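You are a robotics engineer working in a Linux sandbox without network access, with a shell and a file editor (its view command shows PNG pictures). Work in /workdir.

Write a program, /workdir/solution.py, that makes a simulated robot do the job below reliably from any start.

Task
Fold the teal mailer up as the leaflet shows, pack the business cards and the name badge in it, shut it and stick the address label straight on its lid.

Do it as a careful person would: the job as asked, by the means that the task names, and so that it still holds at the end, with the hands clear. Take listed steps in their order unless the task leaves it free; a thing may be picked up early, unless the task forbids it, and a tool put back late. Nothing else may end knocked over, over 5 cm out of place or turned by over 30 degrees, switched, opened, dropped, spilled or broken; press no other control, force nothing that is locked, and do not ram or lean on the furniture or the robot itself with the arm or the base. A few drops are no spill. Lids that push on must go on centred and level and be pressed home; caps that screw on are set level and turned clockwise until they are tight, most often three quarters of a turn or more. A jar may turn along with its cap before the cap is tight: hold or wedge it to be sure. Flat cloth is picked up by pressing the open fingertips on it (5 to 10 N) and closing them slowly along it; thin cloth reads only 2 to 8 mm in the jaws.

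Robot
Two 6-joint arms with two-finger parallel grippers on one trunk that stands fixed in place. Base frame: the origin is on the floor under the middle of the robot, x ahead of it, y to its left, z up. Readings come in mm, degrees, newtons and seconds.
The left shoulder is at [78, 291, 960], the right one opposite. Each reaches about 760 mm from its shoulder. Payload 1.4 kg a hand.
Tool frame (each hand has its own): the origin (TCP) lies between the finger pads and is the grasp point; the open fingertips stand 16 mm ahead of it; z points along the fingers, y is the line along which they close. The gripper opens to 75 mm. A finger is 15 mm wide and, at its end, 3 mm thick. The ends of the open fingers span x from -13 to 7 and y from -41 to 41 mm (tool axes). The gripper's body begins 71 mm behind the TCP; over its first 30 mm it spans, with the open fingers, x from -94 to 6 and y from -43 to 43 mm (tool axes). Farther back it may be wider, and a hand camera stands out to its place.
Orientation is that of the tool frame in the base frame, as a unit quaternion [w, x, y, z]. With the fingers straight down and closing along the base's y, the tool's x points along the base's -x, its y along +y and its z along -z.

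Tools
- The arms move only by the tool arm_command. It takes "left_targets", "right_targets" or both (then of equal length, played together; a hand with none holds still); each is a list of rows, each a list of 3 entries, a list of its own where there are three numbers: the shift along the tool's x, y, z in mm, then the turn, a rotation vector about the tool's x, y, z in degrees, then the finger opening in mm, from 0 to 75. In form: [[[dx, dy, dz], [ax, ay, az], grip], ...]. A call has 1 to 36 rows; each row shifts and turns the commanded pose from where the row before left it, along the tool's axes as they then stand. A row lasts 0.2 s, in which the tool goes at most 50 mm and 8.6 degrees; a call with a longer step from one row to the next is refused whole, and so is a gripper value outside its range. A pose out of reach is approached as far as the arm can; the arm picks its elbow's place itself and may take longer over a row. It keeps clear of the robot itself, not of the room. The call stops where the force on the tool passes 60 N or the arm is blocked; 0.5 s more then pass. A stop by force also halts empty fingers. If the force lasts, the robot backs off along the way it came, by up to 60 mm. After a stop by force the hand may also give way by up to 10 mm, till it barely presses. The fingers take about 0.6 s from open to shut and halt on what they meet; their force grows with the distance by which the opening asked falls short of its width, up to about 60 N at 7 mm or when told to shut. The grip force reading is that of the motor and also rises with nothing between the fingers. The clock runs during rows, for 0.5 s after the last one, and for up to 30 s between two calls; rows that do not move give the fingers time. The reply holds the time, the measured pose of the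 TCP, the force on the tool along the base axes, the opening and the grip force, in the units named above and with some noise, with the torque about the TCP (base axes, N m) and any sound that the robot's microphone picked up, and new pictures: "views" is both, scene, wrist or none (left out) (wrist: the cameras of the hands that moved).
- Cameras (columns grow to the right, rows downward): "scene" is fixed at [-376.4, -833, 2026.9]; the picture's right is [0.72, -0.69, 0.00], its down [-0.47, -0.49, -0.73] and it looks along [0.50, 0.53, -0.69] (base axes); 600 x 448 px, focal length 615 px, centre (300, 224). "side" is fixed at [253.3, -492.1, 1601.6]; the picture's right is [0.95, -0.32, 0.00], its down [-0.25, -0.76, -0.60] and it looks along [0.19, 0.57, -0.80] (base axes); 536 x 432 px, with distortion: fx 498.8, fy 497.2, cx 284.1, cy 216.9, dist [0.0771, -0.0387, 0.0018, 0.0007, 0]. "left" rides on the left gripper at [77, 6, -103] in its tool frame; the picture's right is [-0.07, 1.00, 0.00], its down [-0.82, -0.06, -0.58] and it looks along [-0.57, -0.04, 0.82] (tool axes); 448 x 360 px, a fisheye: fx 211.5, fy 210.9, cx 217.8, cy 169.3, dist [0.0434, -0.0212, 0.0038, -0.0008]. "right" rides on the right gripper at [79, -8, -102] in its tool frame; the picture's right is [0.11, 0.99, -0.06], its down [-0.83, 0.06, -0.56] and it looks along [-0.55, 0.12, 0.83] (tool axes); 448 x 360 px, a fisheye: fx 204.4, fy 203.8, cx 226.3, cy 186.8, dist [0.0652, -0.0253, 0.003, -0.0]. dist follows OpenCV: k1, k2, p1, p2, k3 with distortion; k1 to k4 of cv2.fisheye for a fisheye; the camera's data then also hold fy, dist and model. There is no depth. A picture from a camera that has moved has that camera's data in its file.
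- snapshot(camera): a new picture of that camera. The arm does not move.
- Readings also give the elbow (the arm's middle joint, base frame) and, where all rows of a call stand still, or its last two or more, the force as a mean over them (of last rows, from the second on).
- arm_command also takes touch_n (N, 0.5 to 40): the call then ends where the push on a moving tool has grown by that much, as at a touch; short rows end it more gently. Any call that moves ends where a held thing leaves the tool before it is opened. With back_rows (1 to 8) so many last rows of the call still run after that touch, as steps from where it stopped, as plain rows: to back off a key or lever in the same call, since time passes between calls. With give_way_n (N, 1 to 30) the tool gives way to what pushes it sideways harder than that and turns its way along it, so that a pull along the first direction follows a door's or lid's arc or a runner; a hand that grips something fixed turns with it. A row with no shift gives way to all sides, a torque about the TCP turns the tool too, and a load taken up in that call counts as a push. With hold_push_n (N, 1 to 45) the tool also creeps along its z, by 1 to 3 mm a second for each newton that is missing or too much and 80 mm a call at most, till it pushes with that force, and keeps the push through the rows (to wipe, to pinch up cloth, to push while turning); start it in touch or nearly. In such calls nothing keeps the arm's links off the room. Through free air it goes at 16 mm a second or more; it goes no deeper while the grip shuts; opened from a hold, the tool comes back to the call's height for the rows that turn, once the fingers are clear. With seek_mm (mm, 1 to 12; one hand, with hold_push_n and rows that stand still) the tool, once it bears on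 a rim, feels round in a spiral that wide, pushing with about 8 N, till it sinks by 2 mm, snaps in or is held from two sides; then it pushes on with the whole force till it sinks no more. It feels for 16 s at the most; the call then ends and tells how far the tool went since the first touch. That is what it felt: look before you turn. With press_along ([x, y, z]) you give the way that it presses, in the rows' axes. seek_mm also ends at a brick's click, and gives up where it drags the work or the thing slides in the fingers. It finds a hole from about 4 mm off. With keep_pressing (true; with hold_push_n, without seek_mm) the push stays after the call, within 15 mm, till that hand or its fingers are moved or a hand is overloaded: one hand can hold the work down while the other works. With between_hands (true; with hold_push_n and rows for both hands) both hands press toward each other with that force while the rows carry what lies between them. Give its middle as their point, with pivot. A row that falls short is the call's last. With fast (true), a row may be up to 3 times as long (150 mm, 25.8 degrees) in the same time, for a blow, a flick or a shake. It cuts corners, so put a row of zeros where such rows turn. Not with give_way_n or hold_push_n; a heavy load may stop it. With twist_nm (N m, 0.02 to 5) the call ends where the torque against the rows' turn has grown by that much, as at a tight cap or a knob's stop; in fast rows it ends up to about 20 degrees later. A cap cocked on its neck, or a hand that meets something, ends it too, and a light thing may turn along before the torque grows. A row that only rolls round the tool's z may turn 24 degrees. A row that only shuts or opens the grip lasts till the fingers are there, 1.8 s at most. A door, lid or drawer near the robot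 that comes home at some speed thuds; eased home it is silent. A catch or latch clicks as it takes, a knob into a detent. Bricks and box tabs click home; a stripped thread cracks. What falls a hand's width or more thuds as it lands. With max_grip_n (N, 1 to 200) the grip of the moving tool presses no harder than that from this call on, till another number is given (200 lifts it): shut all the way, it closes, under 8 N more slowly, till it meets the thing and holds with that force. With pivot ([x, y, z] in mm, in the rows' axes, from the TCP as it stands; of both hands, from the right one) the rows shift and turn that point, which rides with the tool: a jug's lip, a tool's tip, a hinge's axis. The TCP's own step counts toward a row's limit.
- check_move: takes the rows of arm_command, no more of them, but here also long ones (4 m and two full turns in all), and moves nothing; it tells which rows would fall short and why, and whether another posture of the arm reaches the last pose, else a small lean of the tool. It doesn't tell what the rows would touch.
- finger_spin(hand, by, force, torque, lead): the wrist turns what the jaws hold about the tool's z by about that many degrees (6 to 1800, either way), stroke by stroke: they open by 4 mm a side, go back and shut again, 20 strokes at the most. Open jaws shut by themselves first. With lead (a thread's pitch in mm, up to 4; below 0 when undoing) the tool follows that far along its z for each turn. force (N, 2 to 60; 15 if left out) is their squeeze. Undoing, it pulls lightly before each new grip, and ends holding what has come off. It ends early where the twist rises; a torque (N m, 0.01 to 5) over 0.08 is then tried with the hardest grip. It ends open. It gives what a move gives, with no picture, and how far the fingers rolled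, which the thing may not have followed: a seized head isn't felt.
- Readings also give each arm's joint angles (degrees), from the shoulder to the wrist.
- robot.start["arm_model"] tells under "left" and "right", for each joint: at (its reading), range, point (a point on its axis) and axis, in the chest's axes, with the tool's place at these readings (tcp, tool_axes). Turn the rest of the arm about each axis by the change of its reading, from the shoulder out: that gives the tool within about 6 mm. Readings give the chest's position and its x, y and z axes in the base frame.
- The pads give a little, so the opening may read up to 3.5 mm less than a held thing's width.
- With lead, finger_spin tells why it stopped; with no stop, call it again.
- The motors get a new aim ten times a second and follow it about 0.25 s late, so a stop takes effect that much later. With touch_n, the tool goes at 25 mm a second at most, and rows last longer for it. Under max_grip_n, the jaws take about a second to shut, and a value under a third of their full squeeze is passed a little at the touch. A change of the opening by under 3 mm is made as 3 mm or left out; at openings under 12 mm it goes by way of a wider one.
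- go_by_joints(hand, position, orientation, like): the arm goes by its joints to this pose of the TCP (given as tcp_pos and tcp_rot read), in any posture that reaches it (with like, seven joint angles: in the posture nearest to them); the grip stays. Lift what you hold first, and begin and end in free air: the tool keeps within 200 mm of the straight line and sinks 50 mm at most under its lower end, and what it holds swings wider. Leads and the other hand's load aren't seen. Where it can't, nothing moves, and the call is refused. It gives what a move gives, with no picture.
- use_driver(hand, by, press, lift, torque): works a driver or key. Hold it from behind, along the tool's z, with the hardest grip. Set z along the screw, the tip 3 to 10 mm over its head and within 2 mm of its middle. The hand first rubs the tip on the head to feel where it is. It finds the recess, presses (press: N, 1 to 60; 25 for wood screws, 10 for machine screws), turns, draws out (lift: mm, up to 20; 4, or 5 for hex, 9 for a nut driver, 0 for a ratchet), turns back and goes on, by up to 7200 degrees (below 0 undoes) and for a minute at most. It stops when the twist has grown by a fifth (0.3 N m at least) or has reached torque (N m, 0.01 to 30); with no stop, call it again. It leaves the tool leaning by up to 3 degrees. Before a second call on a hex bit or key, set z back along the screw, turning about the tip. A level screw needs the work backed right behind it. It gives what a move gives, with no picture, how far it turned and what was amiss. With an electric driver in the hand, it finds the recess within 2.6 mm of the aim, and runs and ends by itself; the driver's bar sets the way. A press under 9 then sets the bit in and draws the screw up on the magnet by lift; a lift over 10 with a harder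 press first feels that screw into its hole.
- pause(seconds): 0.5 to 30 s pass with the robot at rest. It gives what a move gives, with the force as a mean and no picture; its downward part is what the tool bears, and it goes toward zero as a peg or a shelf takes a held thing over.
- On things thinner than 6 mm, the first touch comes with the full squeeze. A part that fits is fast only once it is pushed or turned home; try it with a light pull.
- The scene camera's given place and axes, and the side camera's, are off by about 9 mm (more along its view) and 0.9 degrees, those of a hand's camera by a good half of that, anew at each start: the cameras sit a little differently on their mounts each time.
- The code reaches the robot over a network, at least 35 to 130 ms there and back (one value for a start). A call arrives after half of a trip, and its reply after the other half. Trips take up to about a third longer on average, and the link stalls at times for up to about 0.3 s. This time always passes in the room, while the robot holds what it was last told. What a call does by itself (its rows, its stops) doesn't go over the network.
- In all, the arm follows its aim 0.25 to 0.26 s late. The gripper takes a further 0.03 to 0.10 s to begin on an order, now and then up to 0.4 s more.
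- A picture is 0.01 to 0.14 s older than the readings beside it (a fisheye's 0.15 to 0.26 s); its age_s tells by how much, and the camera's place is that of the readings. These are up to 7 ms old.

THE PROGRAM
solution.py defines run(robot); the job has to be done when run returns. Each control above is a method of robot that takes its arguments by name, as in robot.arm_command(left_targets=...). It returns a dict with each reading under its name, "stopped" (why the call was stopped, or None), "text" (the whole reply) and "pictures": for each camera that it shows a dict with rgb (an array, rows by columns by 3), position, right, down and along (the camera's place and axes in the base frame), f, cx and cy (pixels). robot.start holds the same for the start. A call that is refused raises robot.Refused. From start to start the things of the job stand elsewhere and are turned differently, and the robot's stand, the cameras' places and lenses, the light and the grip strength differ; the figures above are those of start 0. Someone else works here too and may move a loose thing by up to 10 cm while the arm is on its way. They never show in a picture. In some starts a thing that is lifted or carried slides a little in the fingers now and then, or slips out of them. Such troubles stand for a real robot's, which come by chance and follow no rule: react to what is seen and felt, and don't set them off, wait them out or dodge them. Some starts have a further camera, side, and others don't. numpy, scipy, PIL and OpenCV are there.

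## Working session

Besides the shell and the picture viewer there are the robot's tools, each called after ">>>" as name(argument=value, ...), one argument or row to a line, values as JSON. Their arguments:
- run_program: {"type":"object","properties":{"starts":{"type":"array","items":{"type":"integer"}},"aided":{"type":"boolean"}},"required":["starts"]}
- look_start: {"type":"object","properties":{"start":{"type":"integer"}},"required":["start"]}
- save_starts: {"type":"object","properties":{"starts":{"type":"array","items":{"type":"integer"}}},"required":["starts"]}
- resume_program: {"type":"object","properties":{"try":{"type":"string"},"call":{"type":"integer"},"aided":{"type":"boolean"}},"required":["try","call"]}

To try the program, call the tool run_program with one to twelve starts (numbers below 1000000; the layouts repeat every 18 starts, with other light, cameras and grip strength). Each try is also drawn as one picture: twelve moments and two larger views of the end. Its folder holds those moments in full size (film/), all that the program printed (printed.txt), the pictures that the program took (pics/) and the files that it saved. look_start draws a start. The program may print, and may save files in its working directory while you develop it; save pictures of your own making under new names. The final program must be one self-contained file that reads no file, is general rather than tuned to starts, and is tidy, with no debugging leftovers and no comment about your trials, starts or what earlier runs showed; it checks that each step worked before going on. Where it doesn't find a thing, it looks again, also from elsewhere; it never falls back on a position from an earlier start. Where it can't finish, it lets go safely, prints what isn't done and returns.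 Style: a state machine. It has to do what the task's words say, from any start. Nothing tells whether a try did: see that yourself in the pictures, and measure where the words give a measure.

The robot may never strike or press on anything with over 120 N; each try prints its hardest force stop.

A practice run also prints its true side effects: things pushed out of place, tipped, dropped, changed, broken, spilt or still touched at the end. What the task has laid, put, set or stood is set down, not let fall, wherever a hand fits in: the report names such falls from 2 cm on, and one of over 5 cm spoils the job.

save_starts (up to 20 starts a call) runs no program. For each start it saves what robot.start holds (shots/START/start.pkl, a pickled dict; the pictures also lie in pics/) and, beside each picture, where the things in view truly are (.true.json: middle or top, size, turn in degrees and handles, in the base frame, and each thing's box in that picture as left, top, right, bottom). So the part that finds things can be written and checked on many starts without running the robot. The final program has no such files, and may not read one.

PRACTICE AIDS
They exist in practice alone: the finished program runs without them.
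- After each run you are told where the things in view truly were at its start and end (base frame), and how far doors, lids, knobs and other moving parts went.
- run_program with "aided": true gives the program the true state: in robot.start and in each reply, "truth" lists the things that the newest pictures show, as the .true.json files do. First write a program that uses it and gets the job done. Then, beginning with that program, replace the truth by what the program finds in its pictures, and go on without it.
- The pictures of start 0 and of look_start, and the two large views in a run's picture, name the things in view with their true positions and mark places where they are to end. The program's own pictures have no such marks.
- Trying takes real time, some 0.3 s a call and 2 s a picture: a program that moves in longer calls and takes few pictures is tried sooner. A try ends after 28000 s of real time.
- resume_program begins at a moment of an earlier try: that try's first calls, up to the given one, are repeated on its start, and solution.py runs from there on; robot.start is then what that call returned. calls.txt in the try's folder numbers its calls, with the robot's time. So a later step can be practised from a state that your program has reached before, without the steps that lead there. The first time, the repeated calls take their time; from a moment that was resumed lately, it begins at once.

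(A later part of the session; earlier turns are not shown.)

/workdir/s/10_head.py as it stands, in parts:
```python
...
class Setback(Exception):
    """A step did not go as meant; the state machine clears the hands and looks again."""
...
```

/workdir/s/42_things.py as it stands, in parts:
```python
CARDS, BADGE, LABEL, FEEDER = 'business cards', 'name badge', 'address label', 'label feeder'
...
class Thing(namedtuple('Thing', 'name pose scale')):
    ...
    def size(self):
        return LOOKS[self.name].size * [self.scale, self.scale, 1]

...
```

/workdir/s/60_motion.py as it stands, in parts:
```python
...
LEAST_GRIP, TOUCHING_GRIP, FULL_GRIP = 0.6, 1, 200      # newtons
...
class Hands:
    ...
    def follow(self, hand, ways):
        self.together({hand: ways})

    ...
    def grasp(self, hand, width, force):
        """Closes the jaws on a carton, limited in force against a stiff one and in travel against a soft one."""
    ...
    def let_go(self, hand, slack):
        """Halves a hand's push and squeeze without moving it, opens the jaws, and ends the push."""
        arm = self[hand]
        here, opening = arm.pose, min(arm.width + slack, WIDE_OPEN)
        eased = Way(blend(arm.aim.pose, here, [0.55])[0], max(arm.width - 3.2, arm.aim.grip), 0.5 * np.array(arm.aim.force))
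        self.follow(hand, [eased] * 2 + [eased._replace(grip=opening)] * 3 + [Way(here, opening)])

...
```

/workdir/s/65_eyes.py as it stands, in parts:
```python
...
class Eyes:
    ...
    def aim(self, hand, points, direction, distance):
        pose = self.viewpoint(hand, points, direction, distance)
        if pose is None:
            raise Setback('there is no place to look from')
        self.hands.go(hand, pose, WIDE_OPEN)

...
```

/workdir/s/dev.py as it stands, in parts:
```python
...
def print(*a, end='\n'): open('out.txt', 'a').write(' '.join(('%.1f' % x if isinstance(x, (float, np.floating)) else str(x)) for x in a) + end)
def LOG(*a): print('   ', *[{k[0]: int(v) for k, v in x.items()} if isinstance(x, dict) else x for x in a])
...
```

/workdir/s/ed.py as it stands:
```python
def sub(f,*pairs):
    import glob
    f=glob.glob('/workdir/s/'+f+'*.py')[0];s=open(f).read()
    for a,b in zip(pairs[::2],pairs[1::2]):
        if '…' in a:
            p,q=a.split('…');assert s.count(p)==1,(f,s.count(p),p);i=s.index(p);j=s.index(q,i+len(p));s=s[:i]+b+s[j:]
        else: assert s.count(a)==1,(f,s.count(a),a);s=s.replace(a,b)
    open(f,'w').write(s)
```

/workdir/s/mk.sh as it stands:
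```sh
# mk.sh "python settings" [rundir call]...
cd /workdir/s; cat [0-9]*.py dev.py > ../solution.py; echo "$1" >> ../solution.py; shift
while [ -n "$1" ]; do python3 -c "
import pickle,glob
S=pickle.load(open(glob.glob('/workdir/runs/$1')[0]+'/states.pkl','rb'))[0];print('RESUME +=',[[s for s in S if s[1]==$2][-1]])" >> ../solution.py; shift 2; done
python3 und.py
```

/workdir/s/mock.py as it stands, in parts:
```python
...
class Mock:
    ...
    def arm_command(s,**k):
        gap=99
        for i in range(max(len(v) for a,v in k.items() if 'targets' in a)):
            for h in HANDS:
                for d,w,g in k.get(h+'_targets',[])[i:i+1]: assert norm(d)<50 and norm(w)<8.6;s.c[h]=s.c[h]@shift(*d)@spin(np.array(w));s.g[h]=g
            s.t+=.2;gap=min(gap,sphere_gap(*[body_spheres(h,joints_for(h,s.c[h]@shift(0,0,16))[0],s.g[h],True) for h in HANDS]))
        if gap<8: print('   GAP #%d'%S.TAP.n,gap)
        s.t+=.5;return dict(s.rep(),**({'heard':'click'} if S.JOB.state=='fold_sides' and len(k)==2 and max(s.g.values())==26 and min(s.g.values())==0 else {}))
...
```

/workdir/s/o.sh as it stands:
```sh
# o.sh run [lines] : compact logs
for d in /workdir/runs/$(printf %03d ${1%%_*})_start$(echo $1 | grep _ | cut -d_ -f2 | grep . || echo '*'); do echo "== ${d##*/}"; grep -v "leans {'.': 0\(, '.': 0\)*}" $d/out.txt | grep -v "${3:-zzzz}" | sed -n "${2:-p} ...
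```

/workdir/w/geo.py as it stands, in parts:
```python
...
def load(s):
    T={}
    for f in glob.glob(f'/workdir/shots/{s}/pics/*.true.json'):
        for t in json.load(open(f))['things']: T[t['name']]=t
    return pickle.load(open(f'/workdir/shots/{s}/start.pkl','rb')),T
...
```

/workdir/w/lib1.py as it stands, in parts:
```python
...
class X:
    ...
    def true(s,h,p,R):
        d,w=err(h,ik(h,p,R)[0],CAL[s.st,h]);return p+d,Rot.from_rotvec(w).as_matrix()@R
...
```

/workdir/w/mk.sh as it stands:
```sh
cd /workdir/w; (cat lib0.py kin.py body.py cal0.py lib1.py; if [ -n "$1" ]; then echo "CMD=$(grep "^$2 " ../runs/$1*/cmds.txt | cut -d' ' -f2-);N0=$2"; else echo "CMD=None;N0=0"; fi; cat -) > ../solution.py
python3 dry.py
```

```bash
cd /workdir/s && cat q.sh l.sh; sh q.sh 129_198 '/#144/,$p' 6000
```

```text
# short log: no step lines, no leans; states only when they change
sh /workdir/s/o.sh $1 | grep -v "^ *site\|easiest\|^ *\.[0-9]\|leans" | sed -n "${2:-p}" | awk '/^#/{ if ($3==p && NF==3) {print $1; next}; p=$3; if (NF==3) {print $1, $3; next} } {print}' | tr '\n' '|' | sed 's/ *| */|/g;s/,7[456][0-9]\//\//g' | cut -c1-${3:-4500}; echo
sh /workdir/s/o.sh $1 | grep -v "^ *site\|easiest" | sed -n "${2:-p}" | tr '\n' '|' | sed 's/ *| */|/g' | cut -c1-${3:-4500}; echo
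#144 lay_out_blank|lay_out_blank: the business cards moved|#149|M 528,59/86|grasp 50.1 52.8 6.1|aside business cards [ 500 -275 768.8] 10.4 44.5|rake 38.4 [ 708.6 -114.1 766.8] -0.8 -107.0|rake 13.2 [ 604.4 -117.1 766.8] 37.3 -107.0|grasp 33.4 36.2 5.8|aside name badge [ 395 -620 766.8] 8.8 51.8|M 469,39/157|M 469,39/157|#214|grasp 50.3 52.8 11.2|aside business cards [ 590 -290 768.8] 19.4 37.3|M 490,51/178|#242|M 398,-15/-97|#263|M 397,-12/-96 fr=69|#280|#280 fold_front|M 398,-11/-96 fr=87|#297|#297 fold_back|M 385,-30/-99|#319|M 372,-45/-102|#341|M 380,-71/-90|grasp 50.2 52.8 11.1|aside business cards [ 500 -290 768.8] 27.7 28.4|M 380,-59/-85 ba=41|#387|M 380,-60/-85 fr=71 ba=90 LID=5|#404|#404 fold_ears|grasp 50.4 52.8 5.9|aside business cards [ 545 -275 768.8] 9.3 50.9|M 392,3/-98|M 391,0/-98 ba=81 lfe=98 lbe=91|#450|M 392,26/-82|M 392,26/-81 fr=76 rfe=95 rbe=91|#481|#481 fold_sides|M 392,26/-82 ba=92|#491|!#509 heard: click, click|M 383,28/-84 fr=88 ro=90 rt=94 ri=90|#517|M 392,-94/-98 LID=0 rfe=90 rt=88|fold_sides: the left hand does not hold what it should|#539|M 399,-166/-94 lo=56 lt=-30 li=76|M 399,-166/-94|!#564 heard: click, click|M 405,-185/-93 lo=91 lt=90 li=94|#572|#572 pack|rake 8.6 [ 544.9 -275.6 768.6] -77.4 -57.0|rake 8.5 [ 535.8 -227.8 768.5] 84.8 -57.0|rake 7.9 [ 537.8 -269.9 768.4] -85.3 -57.0|pack: there is no place to look from|#613|M 404,-185/-93 lfe=90|pack: there is no place to look from|#618|M 405,-184/-93|pack: there is no place to look from|#627|M 405,-184/-93|pack: there is no place to look from|#632|M 405,-184/-93|pack: there is no place to look from|#644|M 405,-185/-93|pack: there is no place to look from|#649|M 404,-185/-93|pack: no business cards to be seen|#668|M 404,-184/-93|pack: there is no place to look from|#673|M 405,-184/-92|pack: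 there is no place to look from|#686|M 405,-185/-92|pack: there is no place to look from|#695|M 404,-184/-93|pack: there is no place to look from|#704|M 405,-185/-93|pack: there is no clear way|#719|M 405,-184/-93|pack: there is no place to look from|#724|M 405,-185/-93|pack: there is no clear way|#729|M 404,-185/-93|pack: there is no place to look from|#734|M 404,-184/-93|pack: there is no place to look from|#752|M 404,-184/-92|pack: there is no place to look from|#757|M 404,-184/-93|pack: there is no place to look from|#777|M 405,-184/-92|pack: there is no place to look from|#782|M 403,-186/-92|pack: there is no place to look from|Not done: pack, fold wings, fold flap, shut, press lid, take label, stick label, press label, inspect|M 404,-185/-92|#793 t1938 real 2073 cpu 179 MB 290|
```

```bash
cd /workdir/s && cat 60_motion.py 50_bench.py
```

```text
# -------------------------------------------------------------------------------------- moving

Way = namedtuple('Way', 'pose grip force speed', defaults=(0.0, (0, 0, 0), 12.0))
Way.__doc__ = """A waypoint: fingertip pose, opening, force to exert, and mm a row on the way there."""
ROW_SHIFT, ROW_TURN, CALL_ROWS = 48.0, 8.3, 36
LEAST_GRIP, TOUCHING_GRIP, FULL_GRIP = 0.6, 1, 200      # newtons


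class Arm:
    """One arm: what it was told, what it reads, and how its readings differ from the truth."""

    def __init__(self, hand, reply):
        self.hand = hand
        self.errors = ERROR_MEAN.copy()
        self.white = white_of(reply['pictures'][hand]['rgb'])
        self.load = None                        # the thing held, posed in the fingertips' frame
        self.held_width = 0.0
        self.squeeze = FULL_GRIP                # the most that the jaws may press
        self.adrift = False                     # after a row that fell short, its command is only roughly known
        self.read(reply)
        self.camera = Camera(reply['pictures'][hand])
        self.mount = inv(self.reading) @ self.camera.told_pose
        self.aim = Way(self.pose, WIDE_OPEN)
        self.restart()

    def read(self, reply):
        w, x, y, z = reply[self.hand + '_tcp_rot']
        self.reading = (shift(*reply[self.hand + '_tcp_pos']) @ spin(np.degrees(Rotation.from_quat([x, y, z, w]).as_rotvec()))
                        @ shift(0, 0, TIP_BEYOND_TCP))
        self.joints = joints_for(self.hand, self.reading)[0]
        self.width, self.grip_force = reply[self.hand + '_gripper_width'], reply[self.hand + '_gripper_force']

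    def restart(self, command=None):
        """Takes the measured pose as the commanded one, as the robot does after a stop."""
        self.command = self.reading if command is None else command
        self.wanted, self.lead = self.joints, np.zeros(6)
        self.aim = Way(self.pose, self.aim.grip)

    @property
    def pose(self):
        return true_tip_pose(self.hand, self.joints, self.errors)

    def held(self):
        """The thing held, posed in the base frame."""
        return self.load._replace(pose=self.pose @ self.load.pose)

    def has_lost_item(self):
        return self.load is not None and self.grip_force < LEAST_GRIP and self.width < self.held_width - 0.4

    def joints_to_reach(self, poses):
        """The motor angles at which the fingertips truly are at these poses."""
        joints = joints_for(self.hand, poses)[0]
        for _ in range(3):
            nominal = tip_pose(self.hand, joints) @ inv(true_tip_pose(self.hand, joints, self.errors)) @ poses
            joints = joints_for(self.hand, nominal)[0]
        return joints

    def view(self, picture):
        view = View(picture, self.white)
        view.hand, view.joints, view.reading = self.hand, self.joints, self.reading
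        self.correct(view)
        return view

    def correct(self, view):
        view.pose = true_camera_pose(self.hand, view.joints, view.told_pose, self.errors)

    def spheres(self, joints, grip, berth=False):
        """The spheres that cover the arm and what it holds."""
        centres, radii = body_spheres(self.hand, joints, grip, berth)
        if self.load is None:
            return centres, radii
        return np.concatenate([centres, carry(tip_pose(self.hand, joints), self.load.corners())], -2), np.r_[radii, [10] * 8]

    def commands(self, ways):
        """Poses to command for these row-sized steps, led ahead for friction and for the force."""
        joints = self.joints_to_reach(np.array([way.pose for way in ways]))
        led = pushing_joints(self.hand, joints, [way.force for way in ways])
        for row, wanted in zip(led, joints):
            change = wanted - self.wanted
            self.lead = self.lead + np.clip(np.sign(change) * JOINT_DRAG - self.lead, -np.abs(change), np.abs(change))
            self.wanted = wanted
            row += self.lead
        self.aim = ways[-1]
        return tip_pose(self.hand, np.clip(led, JOINT_LOW + 0.7, JOINT_HIGH - 0.7))

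    def force_to_move(self, offset):
        """The force at the fingertips that makes the soft joints give by this much."""
        frames = link_frames(self.hand, self.joints)
        levers = joint_torques(self.hand, frames, place(frames[6]), np.eye(3))
        return np.linalg.solve(1000 * np.radians(levers / JOINT_STIFFNESS) @ levers.T + np.eye(3), offset)

    def row_toward(self, pose, grip):
        """One row that goes as far toward a commanded pose as a row may, and whether it arrives."""
        tcp = shift(0, 0, -TIP_BEYOND_TCP)
        step = inv(self.command @ tcp) @ pose @ tcp
        offset, rotvec = place(step), rotvec_of(step)
        excess = max(1.0, norm(offset) / ROW_SHIFT, norm(rotvec) / ROW_TURN)
        self.command = self.command @ tcp @ shift(*offset / excess) @ spin(rotvec / excess) @ inv(tcp)
        return [(offset / excess).tolist(), (rotvec / excess).tolist(), float(np.clip(grip, 0, WIDE_OPEN))], excess == 1


def in_rows(starts, plans):
    """Cuts the hands' waypoints into steps of one row each, in step with each other."""
    steps = {hand: [] for hand in plans}
    last = dict(starts)
    for ways in zip(*plans.values()):
        legs = [(last[hand], way) for hand, way in zip(plans, ways)]
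        count = 1
        for a, b in legs:
            distance, angle = apart(a.pose, b.pose)
            count = max(count, distance / b.speed, angle / min(7.5, 0.6 * b.speed), norm(np.subtract(a.force, b.force)) / 3)
        fractions = np.linspace(0, 1, int(np.ceil(count - 1e-6)) + 1)[1:]
        for hand, (a, b) in zip(plans, legs):
            steps[hand] += [Way(pose, b.grip, a.force + part * np.subtract(b.force, a.force))
                            for pose, part in zip(blend(a.pose, b.pose, fractions), fractions)]
            last[hand] = b
    return steps


def row_named(text, count):
    """The index of the row that a reply's text names first."""
    numbers = [int(word) for word in text.split() if word.isdigit()] + [1]
    return min(numbers[0], count) - 1


def lookout(hand, x, y, height):
    out = np.array([x - SHOULDER[hand][X], y - SHOULDER[hand][Y], 0])
    return shift(x, y, height) @ facing(-UP + unit(out) * (norm(out) - 220) / 400, -out)


class Hands:
    """Both arms, moved in true fingertip poses and kept clear of what the bench model holds."""

    def __init__(self, robot, bench):
        self.robot, self.bench = robot, bench
        self.arms = {hand: Arm(hand, robot.start) for hand in HANDS}
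        self.random = np.random.default_rng(0)
        self.clicks = 0

    def __getitem__(self, hand):
        return self.arms[hand]

    def take(self, reply):
        for arm in self.arms.values():
            if arm.hand + '_tcp_pos' in reply:
                arm.read(reply)
        self.clicks += str(reply.get('heard', '')).count('click')
        return reply

    def look(self, hand):
        return self[hand].view(self.take(self.robot.snapshot(camera=hand))['pictures'][hand])

    def wait(self, seconds):
        self.take(self.robot.pause(seconds=seconds))

    def play(self, steps):
        """Sends row-sized steps in one call; tells how many of them were done."""
        sent = {hand: [self[hand].command] for hand in steps}
        commands = {hand: self[hand].commands(ways) for hand, ways in steps.items()}
        rows, origins = {hand: [] for hand in steps}, []
        done = 0
        while done < len(next(iter(steps.values()))) and len(origins) < CALL_ROWS:
            arrived = True
            for hand, ways in steps.items():
                row, there = self[hand].row_toward(commands[hand][done], ways[done].grip)
                rows[hand].append(row)
                sent[hand].append(self[hand].command)
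                arrived &= there
            origins.append(done)
            done += arrived
        try:
            reply = self.take(self.robot.arm_command(max_grip_n=min(self[hand].squeeze for hand in rows),
                                                     **{hand + '_targets': rows[hand] for hand in rows}))
        except self.robot.Refused as refusal:
            for hand in steps:
                self[hand].restart(sent[hand][0])
            raise Setback(f'a move was refused: {refusal}') from refusal
        for hand in HANDS if reply['stopped'] else ():
            self[hand].restart()
        if self[RIGHT].has_lost_item():
            raise Setback(f'the {self[RIGHT].load.name} slipped')
        if reply['stopped']:
            if 'left the tool' not in reply['stopped']:
                raise Setback(reply['stopped'])
            return origins[row_named(reply['stopped'], len(origins))] + 1
        shortfalls = [reply[key] for key in reply if 'out of reach' in key]
        if shortfalls:
            for hand in steps:
                self[hand].restart(sent[hand][row_named(shortfalls[0], len(origins))])
                self[hand].adrift = True
            raise Setback('a pose was out of reach')
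        return done

    def together(self, plans):
        """Moves the hands through their waypoints, of which each has equally many."""
        steps = in_rows({hand: self[hand].aim for hand in plans}, plans)
        while any(steps.values()):
            done = self.play({hand: ways[:CALL_ROWS] for hand, ways in steps.items()})
            steps = {hand: ways[done:] for hand, ways in steps.items()}

    def follow(self, hand, ways):
        self.together({hand: ways})

    def settle(self, hand, tolerance=1.5):
        """Leads the command on, in free air, till the hand has really arrived."""
        arm = self[hand]
        for _ in range(2):
            if apart(arm.pose, arm.aim.pose)[0] < tolerance:
                return
            arm.lead = np.clip(arm.lead + 0.8 * (arm.wanted - arm.joints), -1.5, 1.5)
            self.follow(hand, [arm.aim])

    def press_on(self, hand):
        """Leads a pushing hand on by what it lags behind its aim."""
        arm = self[hand]
        goal, push = arm.aim.pose, unit(arm.aim.force)
        for _ in range(3):
            lag = min(place(goal - arm.pose) @ push, 12)
            if lag < 1.2:
                return
            self.follow(hand, [arm.aim._replace(pose=shift(*lag * push) @ arm.aim.pose, speed=5)])

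    def steer(self, hand, ways, most):
        """Goes from waypoint to waypoint against a light load, adding what force it takes to pass through them."""
        arm = self[hand]
        extra = np.subtract(arm.aim.force, ways[0].force, dtype=float)
        for way in ways:
            for _ in range(3):
                self.follow(hand, [way._replace(force=way.force + extra)])
                lag = place(way.pose - arm.pose)
                extra += arm.force_to_move(lag * max(0, 1 - 1.5 / norm(lag)))
                extra /= max(1, norm(extra) / most)
                if norm(lag) < 4.5:
                    break
            if norm(lag) > 16:
                raise Setback(f'something holds the {hand} hand back')

    def grasp(self, hand, width, force):
        """Closes the jaws on a carton, limited in force against a stiff one and in travel against a soft one."""
        arm = self[hand]
        for opening in width - np.array([3.4, 3.6, 4.2, 5]):
            arm.squeeze = TOUCHING_GRIP
            self.follow(hand, [arm.aim._replace(grip=opening)] * 3)
            arm.squeeze = force
            self.follow(hand, [arm.aim] * 2)
            LOG('grasp', opening, arm.width, arm.grip_force)
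            if arm.grip_force > LEAST_GRIP and arm.width < width + 2:
                arm.held_width = arm.width
                return
            self.follow(hand, [arm.aim._replace(grip=width + 12)] * 2)
        raise Setback(f'the {hand} hand finds nothing to hold')

    def let_go(self, hand, slack):
        """Halves a hand's push and squeeze without moving it, opens the jaws, and ends the push."""
        arm = self[hand]
        here, opening = arm.pose, min(arm.width + slack, WIDE_OPEN)
        eased = Way(blend(arm.aim.pose, here, [0.55])[0], max(arm.width - 3.2, arm.aim.grip), 0.5 * np.array(arm.aim.force))
        self.follow(hand, [eased] * 2 + [eased._replace(grip=opening)] * 3 + [Way(here, opening)])

    def clearance(self, hand, joints, grip):
        """The least gap between an arm at these angles and anything else."""
        other = self[OTHER[hand]]
        centres, radii = other.spheres(joints_for(other.hand, np.array([other.pose, other.command]))[0], other.width, True)
        obstacle = np.vstack([centres[0], centres[1, BERTH]]), np.r_[radii, radii[BERTH]]
        return np.concatenate([np.minimum(self.bench.clearance(*self[hand].spheres(part, grip)),
                                          sphere_gap(self[hand].spheres(part, grip, True), obstacle))
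                               for part in np.array_split(joints, len(joints) // 200 + 1)])

    def route(self, hand, goal, grip, margin):
        """A clear way through joint space to a pose, as a list of joint angles, or None."""
        ends = np.array([self[hand].aim.pose, goal])
        count = 260
        vias = blend(*ends, np.clip(self.random.uniform(-0.3, 1.3, count), 0, 1))
        vias[:, :3, 3] += (self.random.normal([-20, -30 * SIDE[hand], 70], 70, (count, 3))
                           * self.random.uniform(0.2, 1.6, (count, 1)))
        backed = [pose for d in (25, 60, 110) for end in ends for pose in (shift(0, 0, d) @ end, end @ shift(0, 0, -d))]
        nodes, reach = joints_for(hand, np.concatenate([ends, backed, vias]))
        gaps = self.clearance(hand, nodes, grip)

        def is_clear(joints):
            away = norm(place(tip_pose(hand, joints))[:, None] - place(ends), axis=-1)
            return self.clearance(hand, joints, grip) > np.minimum((gaps[:2] - 3 + 0.2 * away).min(1), margin)

        nodes = nodes[(is_clear(nodes) & (reach > 7)) | (np.arange(len(nodes)) < 2)]
        tips = place(tip_pose(hand, nodes))
        lengths = norm(tips[:, None] - tips, axis=-1) + 2 * np.abs(nodes[:, None] - nodes).max(-1)
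        costs, checked = lengths + 60, set()
        for _ in range(500):
            total, before = csgraph.dijkstra(costs, indices=0, return_predecessors=True)
            if np.isinf(total[1]):
                break
            chain = [1]
            while chain[0]:
                chain.insert(0, before[chain[0]])
            for a, b in zip(chain, chain[1:]):
                if (a, b) not in checked and not is_clear(np.linspace(nodes[a], nodes[b], int(lengths[a, b] / 14) + 3)).all():
                    costs[a, b] = costs[b, a] = np.inf
                    costs[:, [node for node in (a, b) if node > 1]] += 12
                    break
                checked.add((a, b))
            else:
                return nodes[chain]
        return None

    def go(self, hand, pose, grip=None, speed=36.0):
        """Takes a hand through free air to a pose."""
        grip = self[hand].aim.grip if grip is None else grip
        if joints_for(hand, pose)[1] < -3:
            raise Setback('a pose is out of reach')
        for margin in (22, 12, 6):
            route = self.route(hand, pose, grip, margin)
            if route is not None:
                break
        else:
            raise Setback('there is no clear way')
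        poses = tip_pose(hand, np.vstack([np.linspace(a, b, 120) for a, b in zip(route, route[1:])]))
        steps = inv(poses[:-1]) @ poses[1:]
        effort = np.r_[0, np.cumsum(np.maximum(norm(place(steps), axis=1) / speed, norm(rotvec_of(steps), axis=1) / 7.2))]
        paces = np.r_[0.35, 0.7, np.ones(int(effort[-1])), 0.6, 0.3, 0.1]
        marks = np.searchsorted(effort, np.cumsum(paces)[:-1] / paces.sum() * effort[-1])
        self.follow(hand, [Way(step, grip, speed=ROW_SHIFT) for step in list(poses[marks]) + [pose]])

    def park(self, hand):
        self.go(hand, lookout(hand, 300, -380 * SIDE[hand], 1020))

    def realign(self, hand):
        """Gives a hand in free air a known command again, in the usual posture, and parks it."""
        arm = self[hand]
        arm.restart()
        x, y, z, w = Rotation.from_matrix(arm.command[:3, :3]).as_quat()
        try:
            self.take(self.robot.go_by_joints(hand=hand, position=place(arm.command @ shift(0, 0, -TIP_BEYOND_TCP)).tolist(),
                                              orientation=[w, x, y, z], like=np.insert(arm.joints, 2, 0).tolist()))
        except self.robot.Refused as refusal:
            print(f'the {hand} hand goes on from where it reads: {refusal}')
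        arm.adrift = False
        self.park(hand)

    def make_way(self, hand, poses):
        """Parks the other hand if it is in the way of these poses."""
        other = self[OTHER[hand]]
        spheres = self[hand].spheres(joints_for(hand, poses)[0], WIDE_OPEN / 2, True)
        if sphere_gap(spheres, other.spheres(other.joints, other.width, True)).min() < 25:
            self.park(other.hand)


# ----------------------------------------------------------------------------------- the bench

CELL = 10.0
GRID_X, GRID_Y, GRID_Z = np.arange(100, 901, CELL), np.arange(-800, 801, CELL), np.arange(0, 401, CELL)
GRID = level_points(GRID_X, GRID_Y, 0)
LOW_CLUTTER, TALL_CLUTTER = 40, 320     # heights taken for what lies in front and stands at the back
BACK_OF_BENCH = 375
MAILER = 'mailer'


class Bench:
    """What is known of the bench: its top, and all that stands on it."""

    def __init__(self):
        self.corner = shift(200, 800, SHOULDER[LEFT][Z] - 200)      # front left, x pointing back
        self.mailer = None
        self.things = {}
        self.packed = {}                # the items in the mailer, posed in its frame
        self.set_clutter(np.where(GRID[..., X] > 650, 400, 80))

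    @property
    def height(self):
        return place(self.corner)[Z]

    def set_clutter(self, heights):
        """Takes the height of what stands on each cell, and reckons the distances from it."""
        self.clutter = heights
        self.distances = CELL * (ndimage.distance_transform_edt(GRID_Z >= heights[..., None]) - 0.5).astype(np.float32)

    def inset(self, points):
        """How far points lie within the edges of the top."""
        local = (points - place(self.corner)) @ self.corner[:3, :3]
        return np.minimum(local[..., X], -local[..., Y])

    def distance(self, points, ignoring=()):
        """Distance from the clutter, the robot's trunk, the things and the mailer."""
        blocks = list(TRUNK_BLOCKS) + [thing.block() for name, thing in self.things.items() if name not in ignoring]
        if self.mailer and MAILER not in ignoring:
            blocks += self.mailer.blocks()
        cells = np.moveaxis(points - [GRID_X[0], GRID_Y[0], self.height], -1, 0) / CELL
        distance = ndimage.map_coordinates(self.distances, cells, order=1, mode='nearest')
        for block in blocks:
            distance = np.minimum(distance, distance_to_block(points, *block))
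        return distance

    def above_top(self, points):
        return np.hypot(np.maximum(points[..., Z] - self.height, 0), np.minimum(self.inset(points), 0))

    def clearance(self, centres, radii):
        return (np.minimum(self.distance(centres), self.above_top(centres)) - radii).min(-1)
```

```bash
cd /workdir/s && cat offd.py; cat > /tmp/g.py <<'EOF'
import pickle,glob,sys
for d in sys.argv[1:]:
    L=pickle.load(open(glob.glob('/workdir/runs/'+d.replace('_','_start'))[0]+'/log.pkl','rb'))
    print('==',d); out=[]; prev=None
    for n,name,k,r,_ in L:
        if name=='arm_command' and 'right_targets' in k and k['max_grip_n']<100:
            g=[round(t[2],1) for t in k['right_targets']]
            s='%d[%g→%s]%.1f/%.1f'%(n,k['max_grip_n'],g[-1],r['right_gripper_width'],r['right_gripper_force'])
            if k['max_grip_n']==1: s='\n  from %.1f '%prev['right_gripper_width']+s+' dt%.1f'%(r['time_s']-prev['time_s'])
            out.append(s+('!'+str(r.get('heard')) if r.get('heard') else ''))
        if 'right_gripper_width' in r: prev=r
    print(' '.join(out))
EOF
python3 /tmp/g.py 129_200 129_203 129_210
```

```text
# exec(open('offd.py').read()): modules + dev helpers in one namespace
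exec(open('/workdir/s/off.py').read())
_src=open('/workdir/s/dev.py').read();exec(_src[:_src.index("@hook(Job, 'advance')")].replace("def print(","def print_("))
TAP=None
def job_at(run,s,call=None,k=None):
    S=pickle.load(open(rdir(run,s)+'/states.pkl','rb'))[0];e=S[k] if k is not None else [e for e in S if e[1]==call][-1]
    j=_U(io.BytesIO(zlib.decompress(e[3]))).load();j.bench.set_clutter(j.bench.clutter);return j
def why(j,sc,F):
    t,le=j.worker.judge_at_mailer(sc,F);o=[round(float(t)),'site',int(j.site_costs(F[None])[0])]
    for h,l in le.items():
        P,g=key_ways(sc,h);q,m=joints_for(h,F@P@turn(Y,l));c,r=body_spheres(h,q,g);D=j.bench.distance(c,(MAILER,)+ITEMS)-r;a,b=np.unravel_index(D.argmin(),D.shape);k=m.argmin()
        o+=['|',h[0],'lean',int(l),'margin',int(m.min()),np.int32(q[k]),'gap',int(D.min()),'s%d'%b,np.int32(c[a,b])]
    print(*o)
def cases(pat='*'): return [c for f in sorted(glob.glob(f'/workdir/w/cases/{pat}.pkl'),key=lambda f:int(os.path.basename(f).split('_')[0])) for c in pickle.load(open(f,'rb'))]
def case_views(c):
    V=[]
    for f,lens,pose,white,hand,joints in c['views']:
        rgb=cv2.imread(f)[...,::-1];v=View(dict(lens,rgb=rgb,position=place(pose),along=pose[:3,2],right=pose[:3,0]),white);v.hand=hand;v.joints=joints;v.rgb=rgb;V.append(v)
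    return V
def drawn(v,*ms,crop=(40,0,408,250),k=1):
    im=np.uint8(255*(v.colour/1.15).clip(0,1)**.75);im=cv2.resize(im,None,fx=k,fy=k,interpolation=cv2.INTER_CUBIC)
    for m,col in zip(ms,((255,0,0),(255,255,0))):
        for x,y in ((v.project(m.edges()[0])+.5)*k-.5).round().astype(int):
            if 0<=y<im.shape[0] and 0<=x<im.shape[1]: im[y,x]=col
    return im[int(crop[1]*k):int(crop[3]*k),int(crop[0]*k):int(crop[2]*k)]
def view_at(j,L,n,h):
    for e in L:
        if n-8<=e[0]<=n: j.hands.take(e[3]);r=e[3]
    return j.hands[h].view(r['pictures'][h])
== 129_200

  from 75.1 152[1→53.2]56.6/6.3 dt2.6 153[10→53.2]56.6/6.0 154[10→53.2]56.6/5.9 155[10→53.2]56.6/5.8 156[10→53.2]56.6/5.8 157[10→53.2]56.6/6.0 158[10→53.2]56.6/5.6 159[10→69.2]69.6/0.0 
  from 56.6 166[1→31.5]32.2/4.4 dt2.5 167[4→31.5]32.2/4.7 168[4→31.5]32.2/4.7 169[4→31.5]32.2/4.5 170[4→31.5]32.2/4.4 171[4→47.5]47.4/0.1 
  from 57.0 199[1→31.2]32.9/0.8 dt2.6 200[4→31.2]31.1/0.0 201[4→46.6]47.0/0.1 
  from 47.0 202[1→31.0]31.1/0.8 dt2.0 203[4→31.0]31.1/0.8 204[4→31.0]31.1/1.0 205[4→31.0]31.1/0.2 206[4→31.0]31.1/0.3 207[4→47.0]47.0/0.1 
  from 74.7 427[1→53.5]56.6/3.5 dt2.4 428[10→53.5]56.2/10.9 429[10→53.5]56.2/11.4 433[10→53.5]56.2/10.9 435[10→53.5]56.2/11.1 438[10→53.5]56.2/10.9 439[10→53.5]56.2/11.2 440[10→53.5]56.2/11.0 441[10→53.5]56.2/11.0 442[10→69.5]69.6/0.0 
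  from 75.1 450[1→53.3]56.6/5.5 dt2.9 451[10→53.3]56.6/6.1 452[10→53.3]56.6/6.1 456[10→53.3]56.6/6.0 457[10→53.3]56.6/6.3 458[10→53.3]56.6/5.9 459[10→53.3]56.6/5.9 460[10→69.3]69.6/0.0 
  from 56.6 500[1→30.9]31.4/0.1 dt2.6 501[4→30.9]31.4/0.1 502[4→46.3]46.6/0.1 
  from 46.6 503[1→30.7]29.6/5.3 dt2.0!crack 504[4→30.7]29.6/6.0 505[4→30.7]29.6/5.8 509[4→30.7]29.6/5.9 510[4→30.7]29.6/5.6 511[4→30.7]29.6/6.3 512[4→30.7]29.6/5.7 513[4→46.7]46.6/0.0
== 129_203

  from 75.0 259[1→53.1]57.2/0.6 dt6.1 260[10→53.1]55.8/14.8 261[10→53.1]55.8/14.6 262[10→53.1]55.8/13.7 263[10→53.1]55.8/14.6 264[10→53.1]55.8/14.9 265[10→53.1]55.8/11.6 266[10→69.1]68.8/0.0 
  from 75.0 357[1→53.0]56.0/5.6 dt3.2 358[10→53.0]56.0/5.8 359[10→53.0]56.0/6.5 363[10→53.0]56.0/6.3 364[10→53.0]56.0/5.8 365[10→53.0]56.0/5.7 366[10→53.0]56.0/6.4 367[10→69.0]69.0/0.1 
  from 59.0 385[1→33.6]56.2/1.8 dt6.0 386[4→33.6]56.2/2.0 387[4→49.0]56.2/2.5 
  from 56.2 388[1→33.4]56.2/2.5 dt6.0 389[4→33.4]56.2/2.2 390[4→49.0]52.8/2.4 
  from 52.8 391[1→32.8]52.8/2.6 dt6.1 392[4→32.8]52.8/3.0 393[4→49.0]52.8/2.4 
  from 52.8 394[1→32.0]52.8/2.9 dt6.1 395[4→32.0]52.8/3.0 396[4→49.0]52.8/2.4 397[4→74.8]74.8/0.0 
  from 58.8 412[1→33.6]56.0/2.1 dt6.0 413[4→33.6]47.2/3.0 414[4→49.0]47.2/2.2 
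  from 47.2 415[1→33.4]47.2/2.8 dt6.0 416[4→33.4]35.8/3.6 417[4→33.4]35.8/3.6 418[4→33.4]35.8/3.3 419[4→33.4]35.8/4.1 420[4→33.4]35.8/3.7 421[4→33.4]35.8/4.1 422[4→49.4]49.8/0.0 
  from 58.8 430[1→33.4]35.8/4.9 dt2.9 431[4→33.4]35.8/4.5 432[4→33.4]35.8/5.1 436[4→33.4]35.8/5.0 437[4→33.4]35.8/5.0 438[4→33.4]35.8/4.8 439[4→33.4]35.8/5.1 440[4→49.4]49.8/0.0
== 129_210

  from 58.1 151[1→32.3]35.0/5.3 dt3.1 152[4→32.3]35.0/5.1 153[4→32.3]35.0/5.7 154[4→32.3]35.0/5.6 155[4→32.3]35.0/5.2 156[4→32.3]35.0/5.7 157[4→48.3]47.9/0.0 
  from 75.1 218[1→55.7]58.1/5.4 dt2.7 219[10→55.7]58.1/11.2 220[10→55.7]58.1/10.8 221[10→55.7]58.1/10.6 222[10→55.7]58.1/10.4 223[10→55.7]58.1/10.5 224[10→55.7]58.1/10.2 225[10→71.7]71.4/0.1 
  from 74.8 388[1→55.8]58.1/5.5 dt4.6 389[10→55.8]58.1/10.3 390[10→55.8]58.1/10.3 394[10→55.8]58.1/10.2 395[10→55.8]58.1/10.7 396[10→55.8]58.1/10.7 397[10→55.8]58.1/10.5 398[10→71.8]71.4/0.0 
  from 58.1 413[1→32.6]35.0/5.1 dt2.7 414[4→32.6]35.0/4.8 415[4→32.6]35.0/6.1 419[4→32.6]34.7/4.6 420[4→32.6]34.7/4.5 421[4→32.6]34.7/4.3 422[4→32.6]34.7/3.9 423[4→48.6]49.0/0.0
```

>>> save_starts(
  starts=[200],
)

```text
shots/200: start.pkl, pics/000_scene.true.json, pics/000_right.true.json, pics/000_left.true.json, pics/000_side.true.json
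```

```bash
cd /workdir/s && python3 -c "
import json
for t in json.load(open('/workdir/shots/200/pics/000_scene.true.json')):
    if 'badge' in t['name'] or 'cards' in t['name']: print(t)
" 2>&1 | cut -c1-300; ls ../runs | sed 's/_start.*//' | uniq | tr '\n' ' ' | tail -c 300; cat > /tmp/g2.py <<'EOF'
import pickle,glob,sys,re
for d in sorted(glob.glob('/workdir/runs/12[3-9]_start*')+glob.glob('/workdir/runs/11*_start*')):
    try: L=pickle.load(open(d+'/log.pkl','rb'))
    except Exception: continue
    out=[]; prev=None; size=None; cnt=0
    for n,name,k,r,_ in L:
        for t in r.get('truth',[]):
            if t['name']=='name badge' and size is None: size=t['size']
        if name=='arm_command' and 'right_targets' in k and k.get('max_grip_n',200)<5:
            g=round(k['right_targets'][-1][2],1)
            if g<42:
                cnt=0 if k['max_grip_n']==1 else cnt+1
                if cnt==0: out.append('| →%s %.1f/%.1f'%(g,r['right_gripper_width'],r['right_gripper_force']))
                if cnt==1: out.append('%.1f/%.1f'%(r['right_gripper_width'],r['right_gripper_force']))
    if out: print(d[14:].replace('_start','_'),size and size[1],' '.join(out))
EOF
python3 /tmp/g2.py | cut -c1-200
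```

```text
Traceback (most recent call last):
  File "<string>", line 4, in <module>
    if 'badge' in t['name'] or 'cards' in t['name']: print(t)
                  ~^^^^^^^^
TypeError: string indices must be integers, not 'str'
055 056 057 058 059 060 061 062 063 064 065 066 067 068 069 070 071 072 073 074 075 076 077 078 079 080 081 082 083 084 085 086 087 088 089 090 091 092 093 094 095 096 097 098 099 100 101 102 103 104 105 106 107 108 109 110 111 112 113 114 115 116 117 118 119 120 121 122 123 124 125 126 127 128 129 127_11 38.0 | →34.3 36.7/4.6 36.7/4.9 | →34.2 36.5/5.1 36.5/5.3
127_13 35.0 | →32.2 34.2/5.6 34.2/5.2 | →32.0 33.8/5.2 33.8/4.7
127_4 37.0 | →33.9 37.3/1.3 36.1/4.7 | →34.1 35.6/20.4 35.6/8.2
127_6 36.0 | →32.8 33.7/5.3 33.7/5.2 | →32.9 34.1/2.3 34.1/2.7
127_8 38.0 | →34.8 36.5/4.8 36.5/4.8 | →34.8 35.7/5.2 35.7/5.1
127_9 37.0 | →33.3 36.4/6.3 36.7/5.8 | →33.8 36.7/5.1 36.7/5.0
128_180 37.0 | →33.4 36.3/6.3 36.3/5.8 | →33.6 36.3/6.1 36.3/5.7 | →33.8 36.3/6.2 36.3/5.9
128_182 34.0 | →31.8 33.4/6.1 33.6/6.2 | →32.4 37.4/1.3 33.9/3.1 | →32.3 33.6/5.5 33.6/4.5 | →31.8 33.9/1.8 33.6/4.8
128_185 33.0 | →31.3 33.0/6.0 33.0/5.6 | →31.2 33.3/1.7 33.0/6.8
128_187 38.0 | →36.1 38.2/1.7 38.2/4.7 | →36.3 38.2/6.1 38.2/5.6
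128_190 36.0 | →33.3 41.2/0.5 35.6/4.2
128_192 35.0 | →32.5 34.2/4.0 34.2/3.9 | →32.6 33.8/6.0 33.8/5.4
128_194 38.0 | →35.3 39.1/1.1 37.5/6.2
128_196 36.0 | →32.6 34.8/4.0 34.8/4.4 | →33.1 34.8/4.6 34.8/4.4
128_197 39.0 | →35.5 38.4/4.9 38.4/5.2 | →35.6 38.2/5.2 38.2/5.0
129_198 None | →33.4 36.2/5.9 36.2/5.8
129_199 None | →34.2 36.6/6.8 36.6/6.2
129_200 None | →31.5 32.2/4.4 32.2/4.7 | →31.2 32.9/0.8 31.1/0.0 | →31.0 31.1/0.8 31.1/0.8 | →30.9 31.4/0.1 31.4/0.1 | →30.7 29.6/5.3 29.6/6.0
129_201 None | →31.0 33.5/4.9 33.5/5.6 | →31.2 33.5/5.5 33.5/5.8
129_203 None | →33.6 56.2/1.8 56.2/2.0 | →33.4 56.2/2.5 56.2/2.2 | →32.8 52.8/2.6 52.8/3.0 | →32.0 52.8/2.9 52.8/3.0 | →33.6 56.0/2.1 47.2/3.0 | →33.4 47.2/2.8 35.8/3.6 | →33.4 35.8/4.9 35.8/4.5
129_205 None | →35.2 37.8/5.6 37.8/5.3 | →35.1 37.8/5.7 37.8/5.7
129_210 None | →32.3 35.0/5.3 35.0/5.1 | →32.6 35.0/5.1 35.0/4.8
129_212 None | →35.0 37.6/5.4 37.6/4.9
129_213 None | →33.4 36.1/6.3 36.1/6.2
129_215 None | →35.3 37.6/4.9 37.6/4.8 | →35.4 37.4/5.0 37.4/5.0
```

```bash
cd /workdir/s && python3 -c "
import json
d=json.load(open('/workdir/shots/200/pics/000_scene.true.json'))
T=[v for v in d.values() if isinstance(v,list)][0]
for t in T:
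    if 'badge' in t['name'] or 'cards' in t['name']: print(t)
" 2>&1 | cut -c1-300; python3 /tmp/g.py 127_6 127_8 127_4 | cut -c1-260; sh q.sh 129_200 '/#1[0-9][0-9]/,/fold_front/p' 1500; sh q.sh 129_200 '/ pack/,/fold_wings/p' 1500
```

```text
{'name': 'business cards', 'centre': [495.0, -233.0, 752.0], 'size': [91.0, 57.0, 18.0], 'yaw': -18.0, 'tilt': 0, 'foot_top_z': [744.0, 761.0], 'box': [282, 362, 349, 411]}
{'name': 'name badge', 'centre': [444.0, -78.0, 752.0], 'size': [68.0, 34.0, 17.0], 'yaw': 55.0, 'tilt': 0, 'foot_top_z': [744.0, 761.0], 'box': [258, 290, 295, 330]}
== 127_6

  from 74.9 194[1→55.6]58.6/6.7 dt3.3 195[10→55.6]58.6/5.4 196[10→55.6]58.6/5.7 197[10→55.6]58.6/5.7 198[10→55.6]58.6/6.2 199[10→55.6]58.6/6.0 200[10→55.6]58.6/5.4 201[10→71.6]71.6/0.0 
  from 57.9 246[1→32.8]33.7/5.3 dt2.6 247[4→32.8]33.7/5.2 248[4→32.8]33.7/4.6 249[4→32.8]33.7/5.4 250[4→32.8]33.7/4.9 251[4→48.8]48.8/0.1 
  from 74.8 379[1→55.7]58.6/5.7 dt2.8 380[10→55.7]58.6/4.8 381[10→55.7]58.6/5.7 385[10→55.7]58.6/5.6 386[10→55.7]58.6/5.3 387[10→55.7]58.6/5.5 388[10→55.7]58.6/5.6 389[10→71.7]71.6/0.1 
  from 58.6 403[1→32.9]34.1/2.3 dt2.5 404[4→32.9]34.1/2.7 405[4→32.9]34.1/2.7 409[4→32.9]34.1/2.4 410[4→32.9]34.1/2.8 411[4→32.9]34.1/2.5 412[4→32.9]34.1/2.8 413[4→48.9]49.1/0.0
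== 127_8

  from 74.9 154[1→49.8]52.8/5.2 dt3.2 155[10→49.8]52.8/5.3 156[10→49.8]52.8/5.9 157[10→49.8]52.8/6.0 158[10→49.8]52.8/6.2 159[10→49.8]52.8/5.5 160[10→65.8]65.7/0.0 
  from 74.5 420[1→49.6]52.8/1.4 dt2.7 421[10→49.6]52.4/10.8 422[10→49.6]52.4/10.5 426[10→49.6]52.4/10.7 427[10→49.6]52.4/10.6 428[10→49.6]52.4/10.7 429[10→65.6]65.7/0.1 
  from 60.4 446[1→34.8]36.5/4.8 dt2.7 447[4→34.8]36.5/4.8 448[4→34.8]36.5/4.7 449[4→34.8]36.5/4.8 450[4→34.8]36.5/4.9 451[4→34.8]36.5/5.1 452[4→34.8]36.5/5.0 453[4→50.8]50.5/0.0 
  from 60.0 462[1→34.8]35.7/5.2 dt2.6 463[4→34.8]35.7/5.1 464[4→34.8]35.7/4.9 468[4→34.8]35.7/5.1 469[4→34.8]35.7/5.3 470[4→34.8]35.7/4.9 471[4→50.8]50.9/0.1
== 127_4

  from 59.1 151[1→33.9]37.3/1.3 dt2.6 152[4→33.9]36.1/4.7 153[4→33.9]36.1/4.5 154[4→33.9]36.1/4.4 155[4→33.9]36.1/4.0 156[4→33.9]36.1/4.5 157[4→49.9]50.1/0.0 
  from 74.8 333[1→56.8]60.0/5.4 dt3.4 334[10→56.8]60.0/6.1 335[10→56.8]60.0/6.1 336[10→56.8]60.0/6.3 337[10→56.8]60.0/5.9 338[10→56.8]60.0/5.9 339[10→72.8]72.9/0.1 
  from 75.0 389[1→56.9]60.0/0.4 dt2.0 390[10→56.9]59.8/10.9 391[10→56.9]59.8/10.6 392[10→56.9]59.8/10.6 393[10→56.9]59.8/11.5 394[10→72.9]72.9/0.2 
  from 75.0 519[1→56.7]60.3/1.0 dt2.0 520[10→56.7]59.8/10.4 521[10→56.7]59.8/10.6 525[10→56.7]59.8/10.5 526[10→56.7]59.8/10.0 527[10→72.7]72.9/0.0 
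  from 59.8 542[1→34.1]35.6/20.4 dt3.3 543[4→34.1]35.6/8.2 544[4→34.1]35.6/7.8 548[4→34.1]35.6/8.1 549[4→34.1]35.6/8.1 550[4→34.1]35.6/7.5 551[4→50.1]49.7/0.1
#144 lay_out_blank|grasp 53.2 56.6 6.0|aside business cards [ 410 -575 763] 42.5 20.1|grasp 31.5 32.2 4.7|aside name badge [ 365 -275 761] 55.0 16.9|M 436,24/179|#192|!#200 stop row 2 (right hand): the held thing left the tool|grasp 31.2 31.1 0.0|grasp 31.0 31.1 0.8|aside name badge [ 365 -290 761] 68.8 11.1|M 357,-9/-93|#228|M 358,-7/-93 fr=69|#242|#242 fold_front|

#418 pack|grasp 53.5 56.2 10.9|M 388,-15/-83 lfe=90|!#433 right hand out of reach, approached as far as the arm can: row 12 (row 12: the arm would meet the robot's body|pack: a pose was out of reach|#433|M 388,-16/-83|aside business cards [ 545 -200 763] 12.2 54.0|grasp 53.3 56.6 6.1|M 389,-15/-83|M 389,-16/-83|#464|#467|pack: no name badge to be seen|#484|M 389,-15/-83|grasp 30.9 31.4 0.1|!#503 heard: crack|grasp 30.7 29.6 6.0|M 389,-15/-83|M 389,-16/-83|#517|#520|#520 fold_wings|
```

```bash
cd /workdir/s && mkdir -p ../bak/129 && cp [0-9]*.py dev.py ../bak/129/ && grep -n "squeeze\b\|FULL_GRIP\|TOUCHING_GRIP\|LEAST_GRIP\|HOLDING_GRIP\|held_width" [0-9]*.py | cut -c1-170; cat > /tmp/e.py <<'EOF'
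from ed import sub
sub('60', "    def grasp(self, hand, width, force):…    def let_go(", '''    def grasp(self, hand, width, force):
        """Closes the jaws on a carton a little farther each time, till they press it with this force.

        They make no small changes, so each time they come from a wider opening."""
        arm, rubbing = self[hand], MOST_RUBBING
        for opening in np.arange(width + 1.2, width - 4.5, -0.25):
            self.follow(hand, [arm.aim._replace(grip=opening + 4)] * 2 + [arm.aim._replace(grip=opening)] * 2)
            LOG('g', '%.2f' % opening, arm.width, arm.grip_force)
            rubbing = min(rubbing, arm.grip_force)
            if arm.grip_force > rubbing + force:
                arm.held_width = arm.width
                return
        raise Setback(f'the {hand} hand finds nothing to hold')

''',
"LEAST_GRIP, TOUCHING_GRIP, FULL_GRIP = 0.6, 1, 200      # newtons", "LEAST_GRIP, MOST_RUBBING = 0.6, 3.0     # newtons that the jaws read with a thing, and without",
"        self.squeeze = FULL_GRIP                # the most that the jaws may press\n", "",
"""self.robot.arm_command(max_grip_n=min(self[hand].squeeze for hand in rows),
                                                     **{hand""", "self.robot.arm_command(**{hand")
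sub('80', "                self.hands[hand].squeeze = FULL_GRIP\n", "", "        arm.squeeze = FULL_GRIP\n", "", "HOLDING_GRIP = {CARDS: 10, BADGE: 4} ", "HOLDING_GRIP = {CARDS: 7, BADGE: 2.5}")
EOF
PYTHONPATH=. python3 /tmp/e.py; sh q.sh 129_203 '/ pack/,/fold_wings/p' 600; sh mk.sh "PATCH='''
for name in (BADGE,)*5+(CARDS,):
    JOB.hands.park(LEFT)
    item = JOB.eyes.find(name, RIGHT); print(name, item.size)
    if JOB.pick_up(item, CLEARING_TILTS):
        a = JOB.hands[RIGHT]; print('up', a.width, a.grip_force)
        seat = item.pose if (a.held().pose[:3, 0] @ item.pose[:3, 0]) > 0 else item.pose @ turn(Z, 180)
        JOB.put_down(seat, 35)
raise SystemExit
'''" 129_start200 144 129_start203 374
```

```text
60_motion.py:6:LEAST_GRIP, TOUCHING_GRIP, FULL_GRIP = 0.6, 1, 200      # newtons
60_motion.py:17:        self.held_width = 0.0
60_motion.py:18:        self.squeeze = FULL_GRIP                # the most that the jaws may press
60_motion.py:48:        return self.load is not None and self.grip_force < LEAST_GRIP and self.width < self.held_width - 0.4
60_motion.py:172:            reply = self.take(self.robot.arm_command(max_grip_n=min(self[hand].squeeze for hand in rows),
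60_motion.py:242:            arm.squeeze = TOUCHING_GRIP
60_motion.py:244:            arm.squeeze = force
60_motion.py:247:            if arm.grip_force > LEAST_GRIP and arm.width < width + 2:
60_motion.py:248:                arm.held_width = arm.width
60_motion.py:254:        """Halves a hand's push and squeeze without moving it, opens the jaws, and ends the push."""
76_shove.py:88:        hands, tracks, bearing, squeeze = self.hands, self.stroke(path, NOOKS[NOOK_PAIRS]), 1.8, 0.8
76_shove.py:90:            tracks, bearing, squeeze = self.stroke(path[:5], SPOTS[SPOT_PAIRS]), 5, 0
76_shove.py:102:            hands.together({hand: [Way(poses[k], 0, urge[hand] + down(bearing) + squeeze * inward[hand]
80_job.py:8:HOLDING_GRIP = {CARDS: 10, BADGE: 4}       # newtons
80_job.py:75:                self.hands[hand].squeeze = FULL_GRIP
80_job.py:178:        self.hands.grasp(RIGHT, item.size[Y], HOLDING_GRIP[item.name])
80_job.py:191:        arm.squeeze = FULL_GRIP
#349 pack|grasp 53.0 56.0 5.8|M 384,-11/-79|M 386,-11/-79|#371|#374|grasp 33.6 56.2 2.0|grasp 33.4 56.2 2.2|grasp 32.8 52.8 3.0|grasp 32.0 52.8 3.0|pack: the right hand finds nothing to hold|#396|M 386,-11/-79|grasp 33.6 47.2 3.0|grasp 33.4 35.8 3.6|aside name badge [ 485 -335 769.6] 4.3 58.7|#422|grasp 33.4 35.8 4.5|M 385,-11/-79|M 386,-11/-79|#444|#447|#447 fold_wings|
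```

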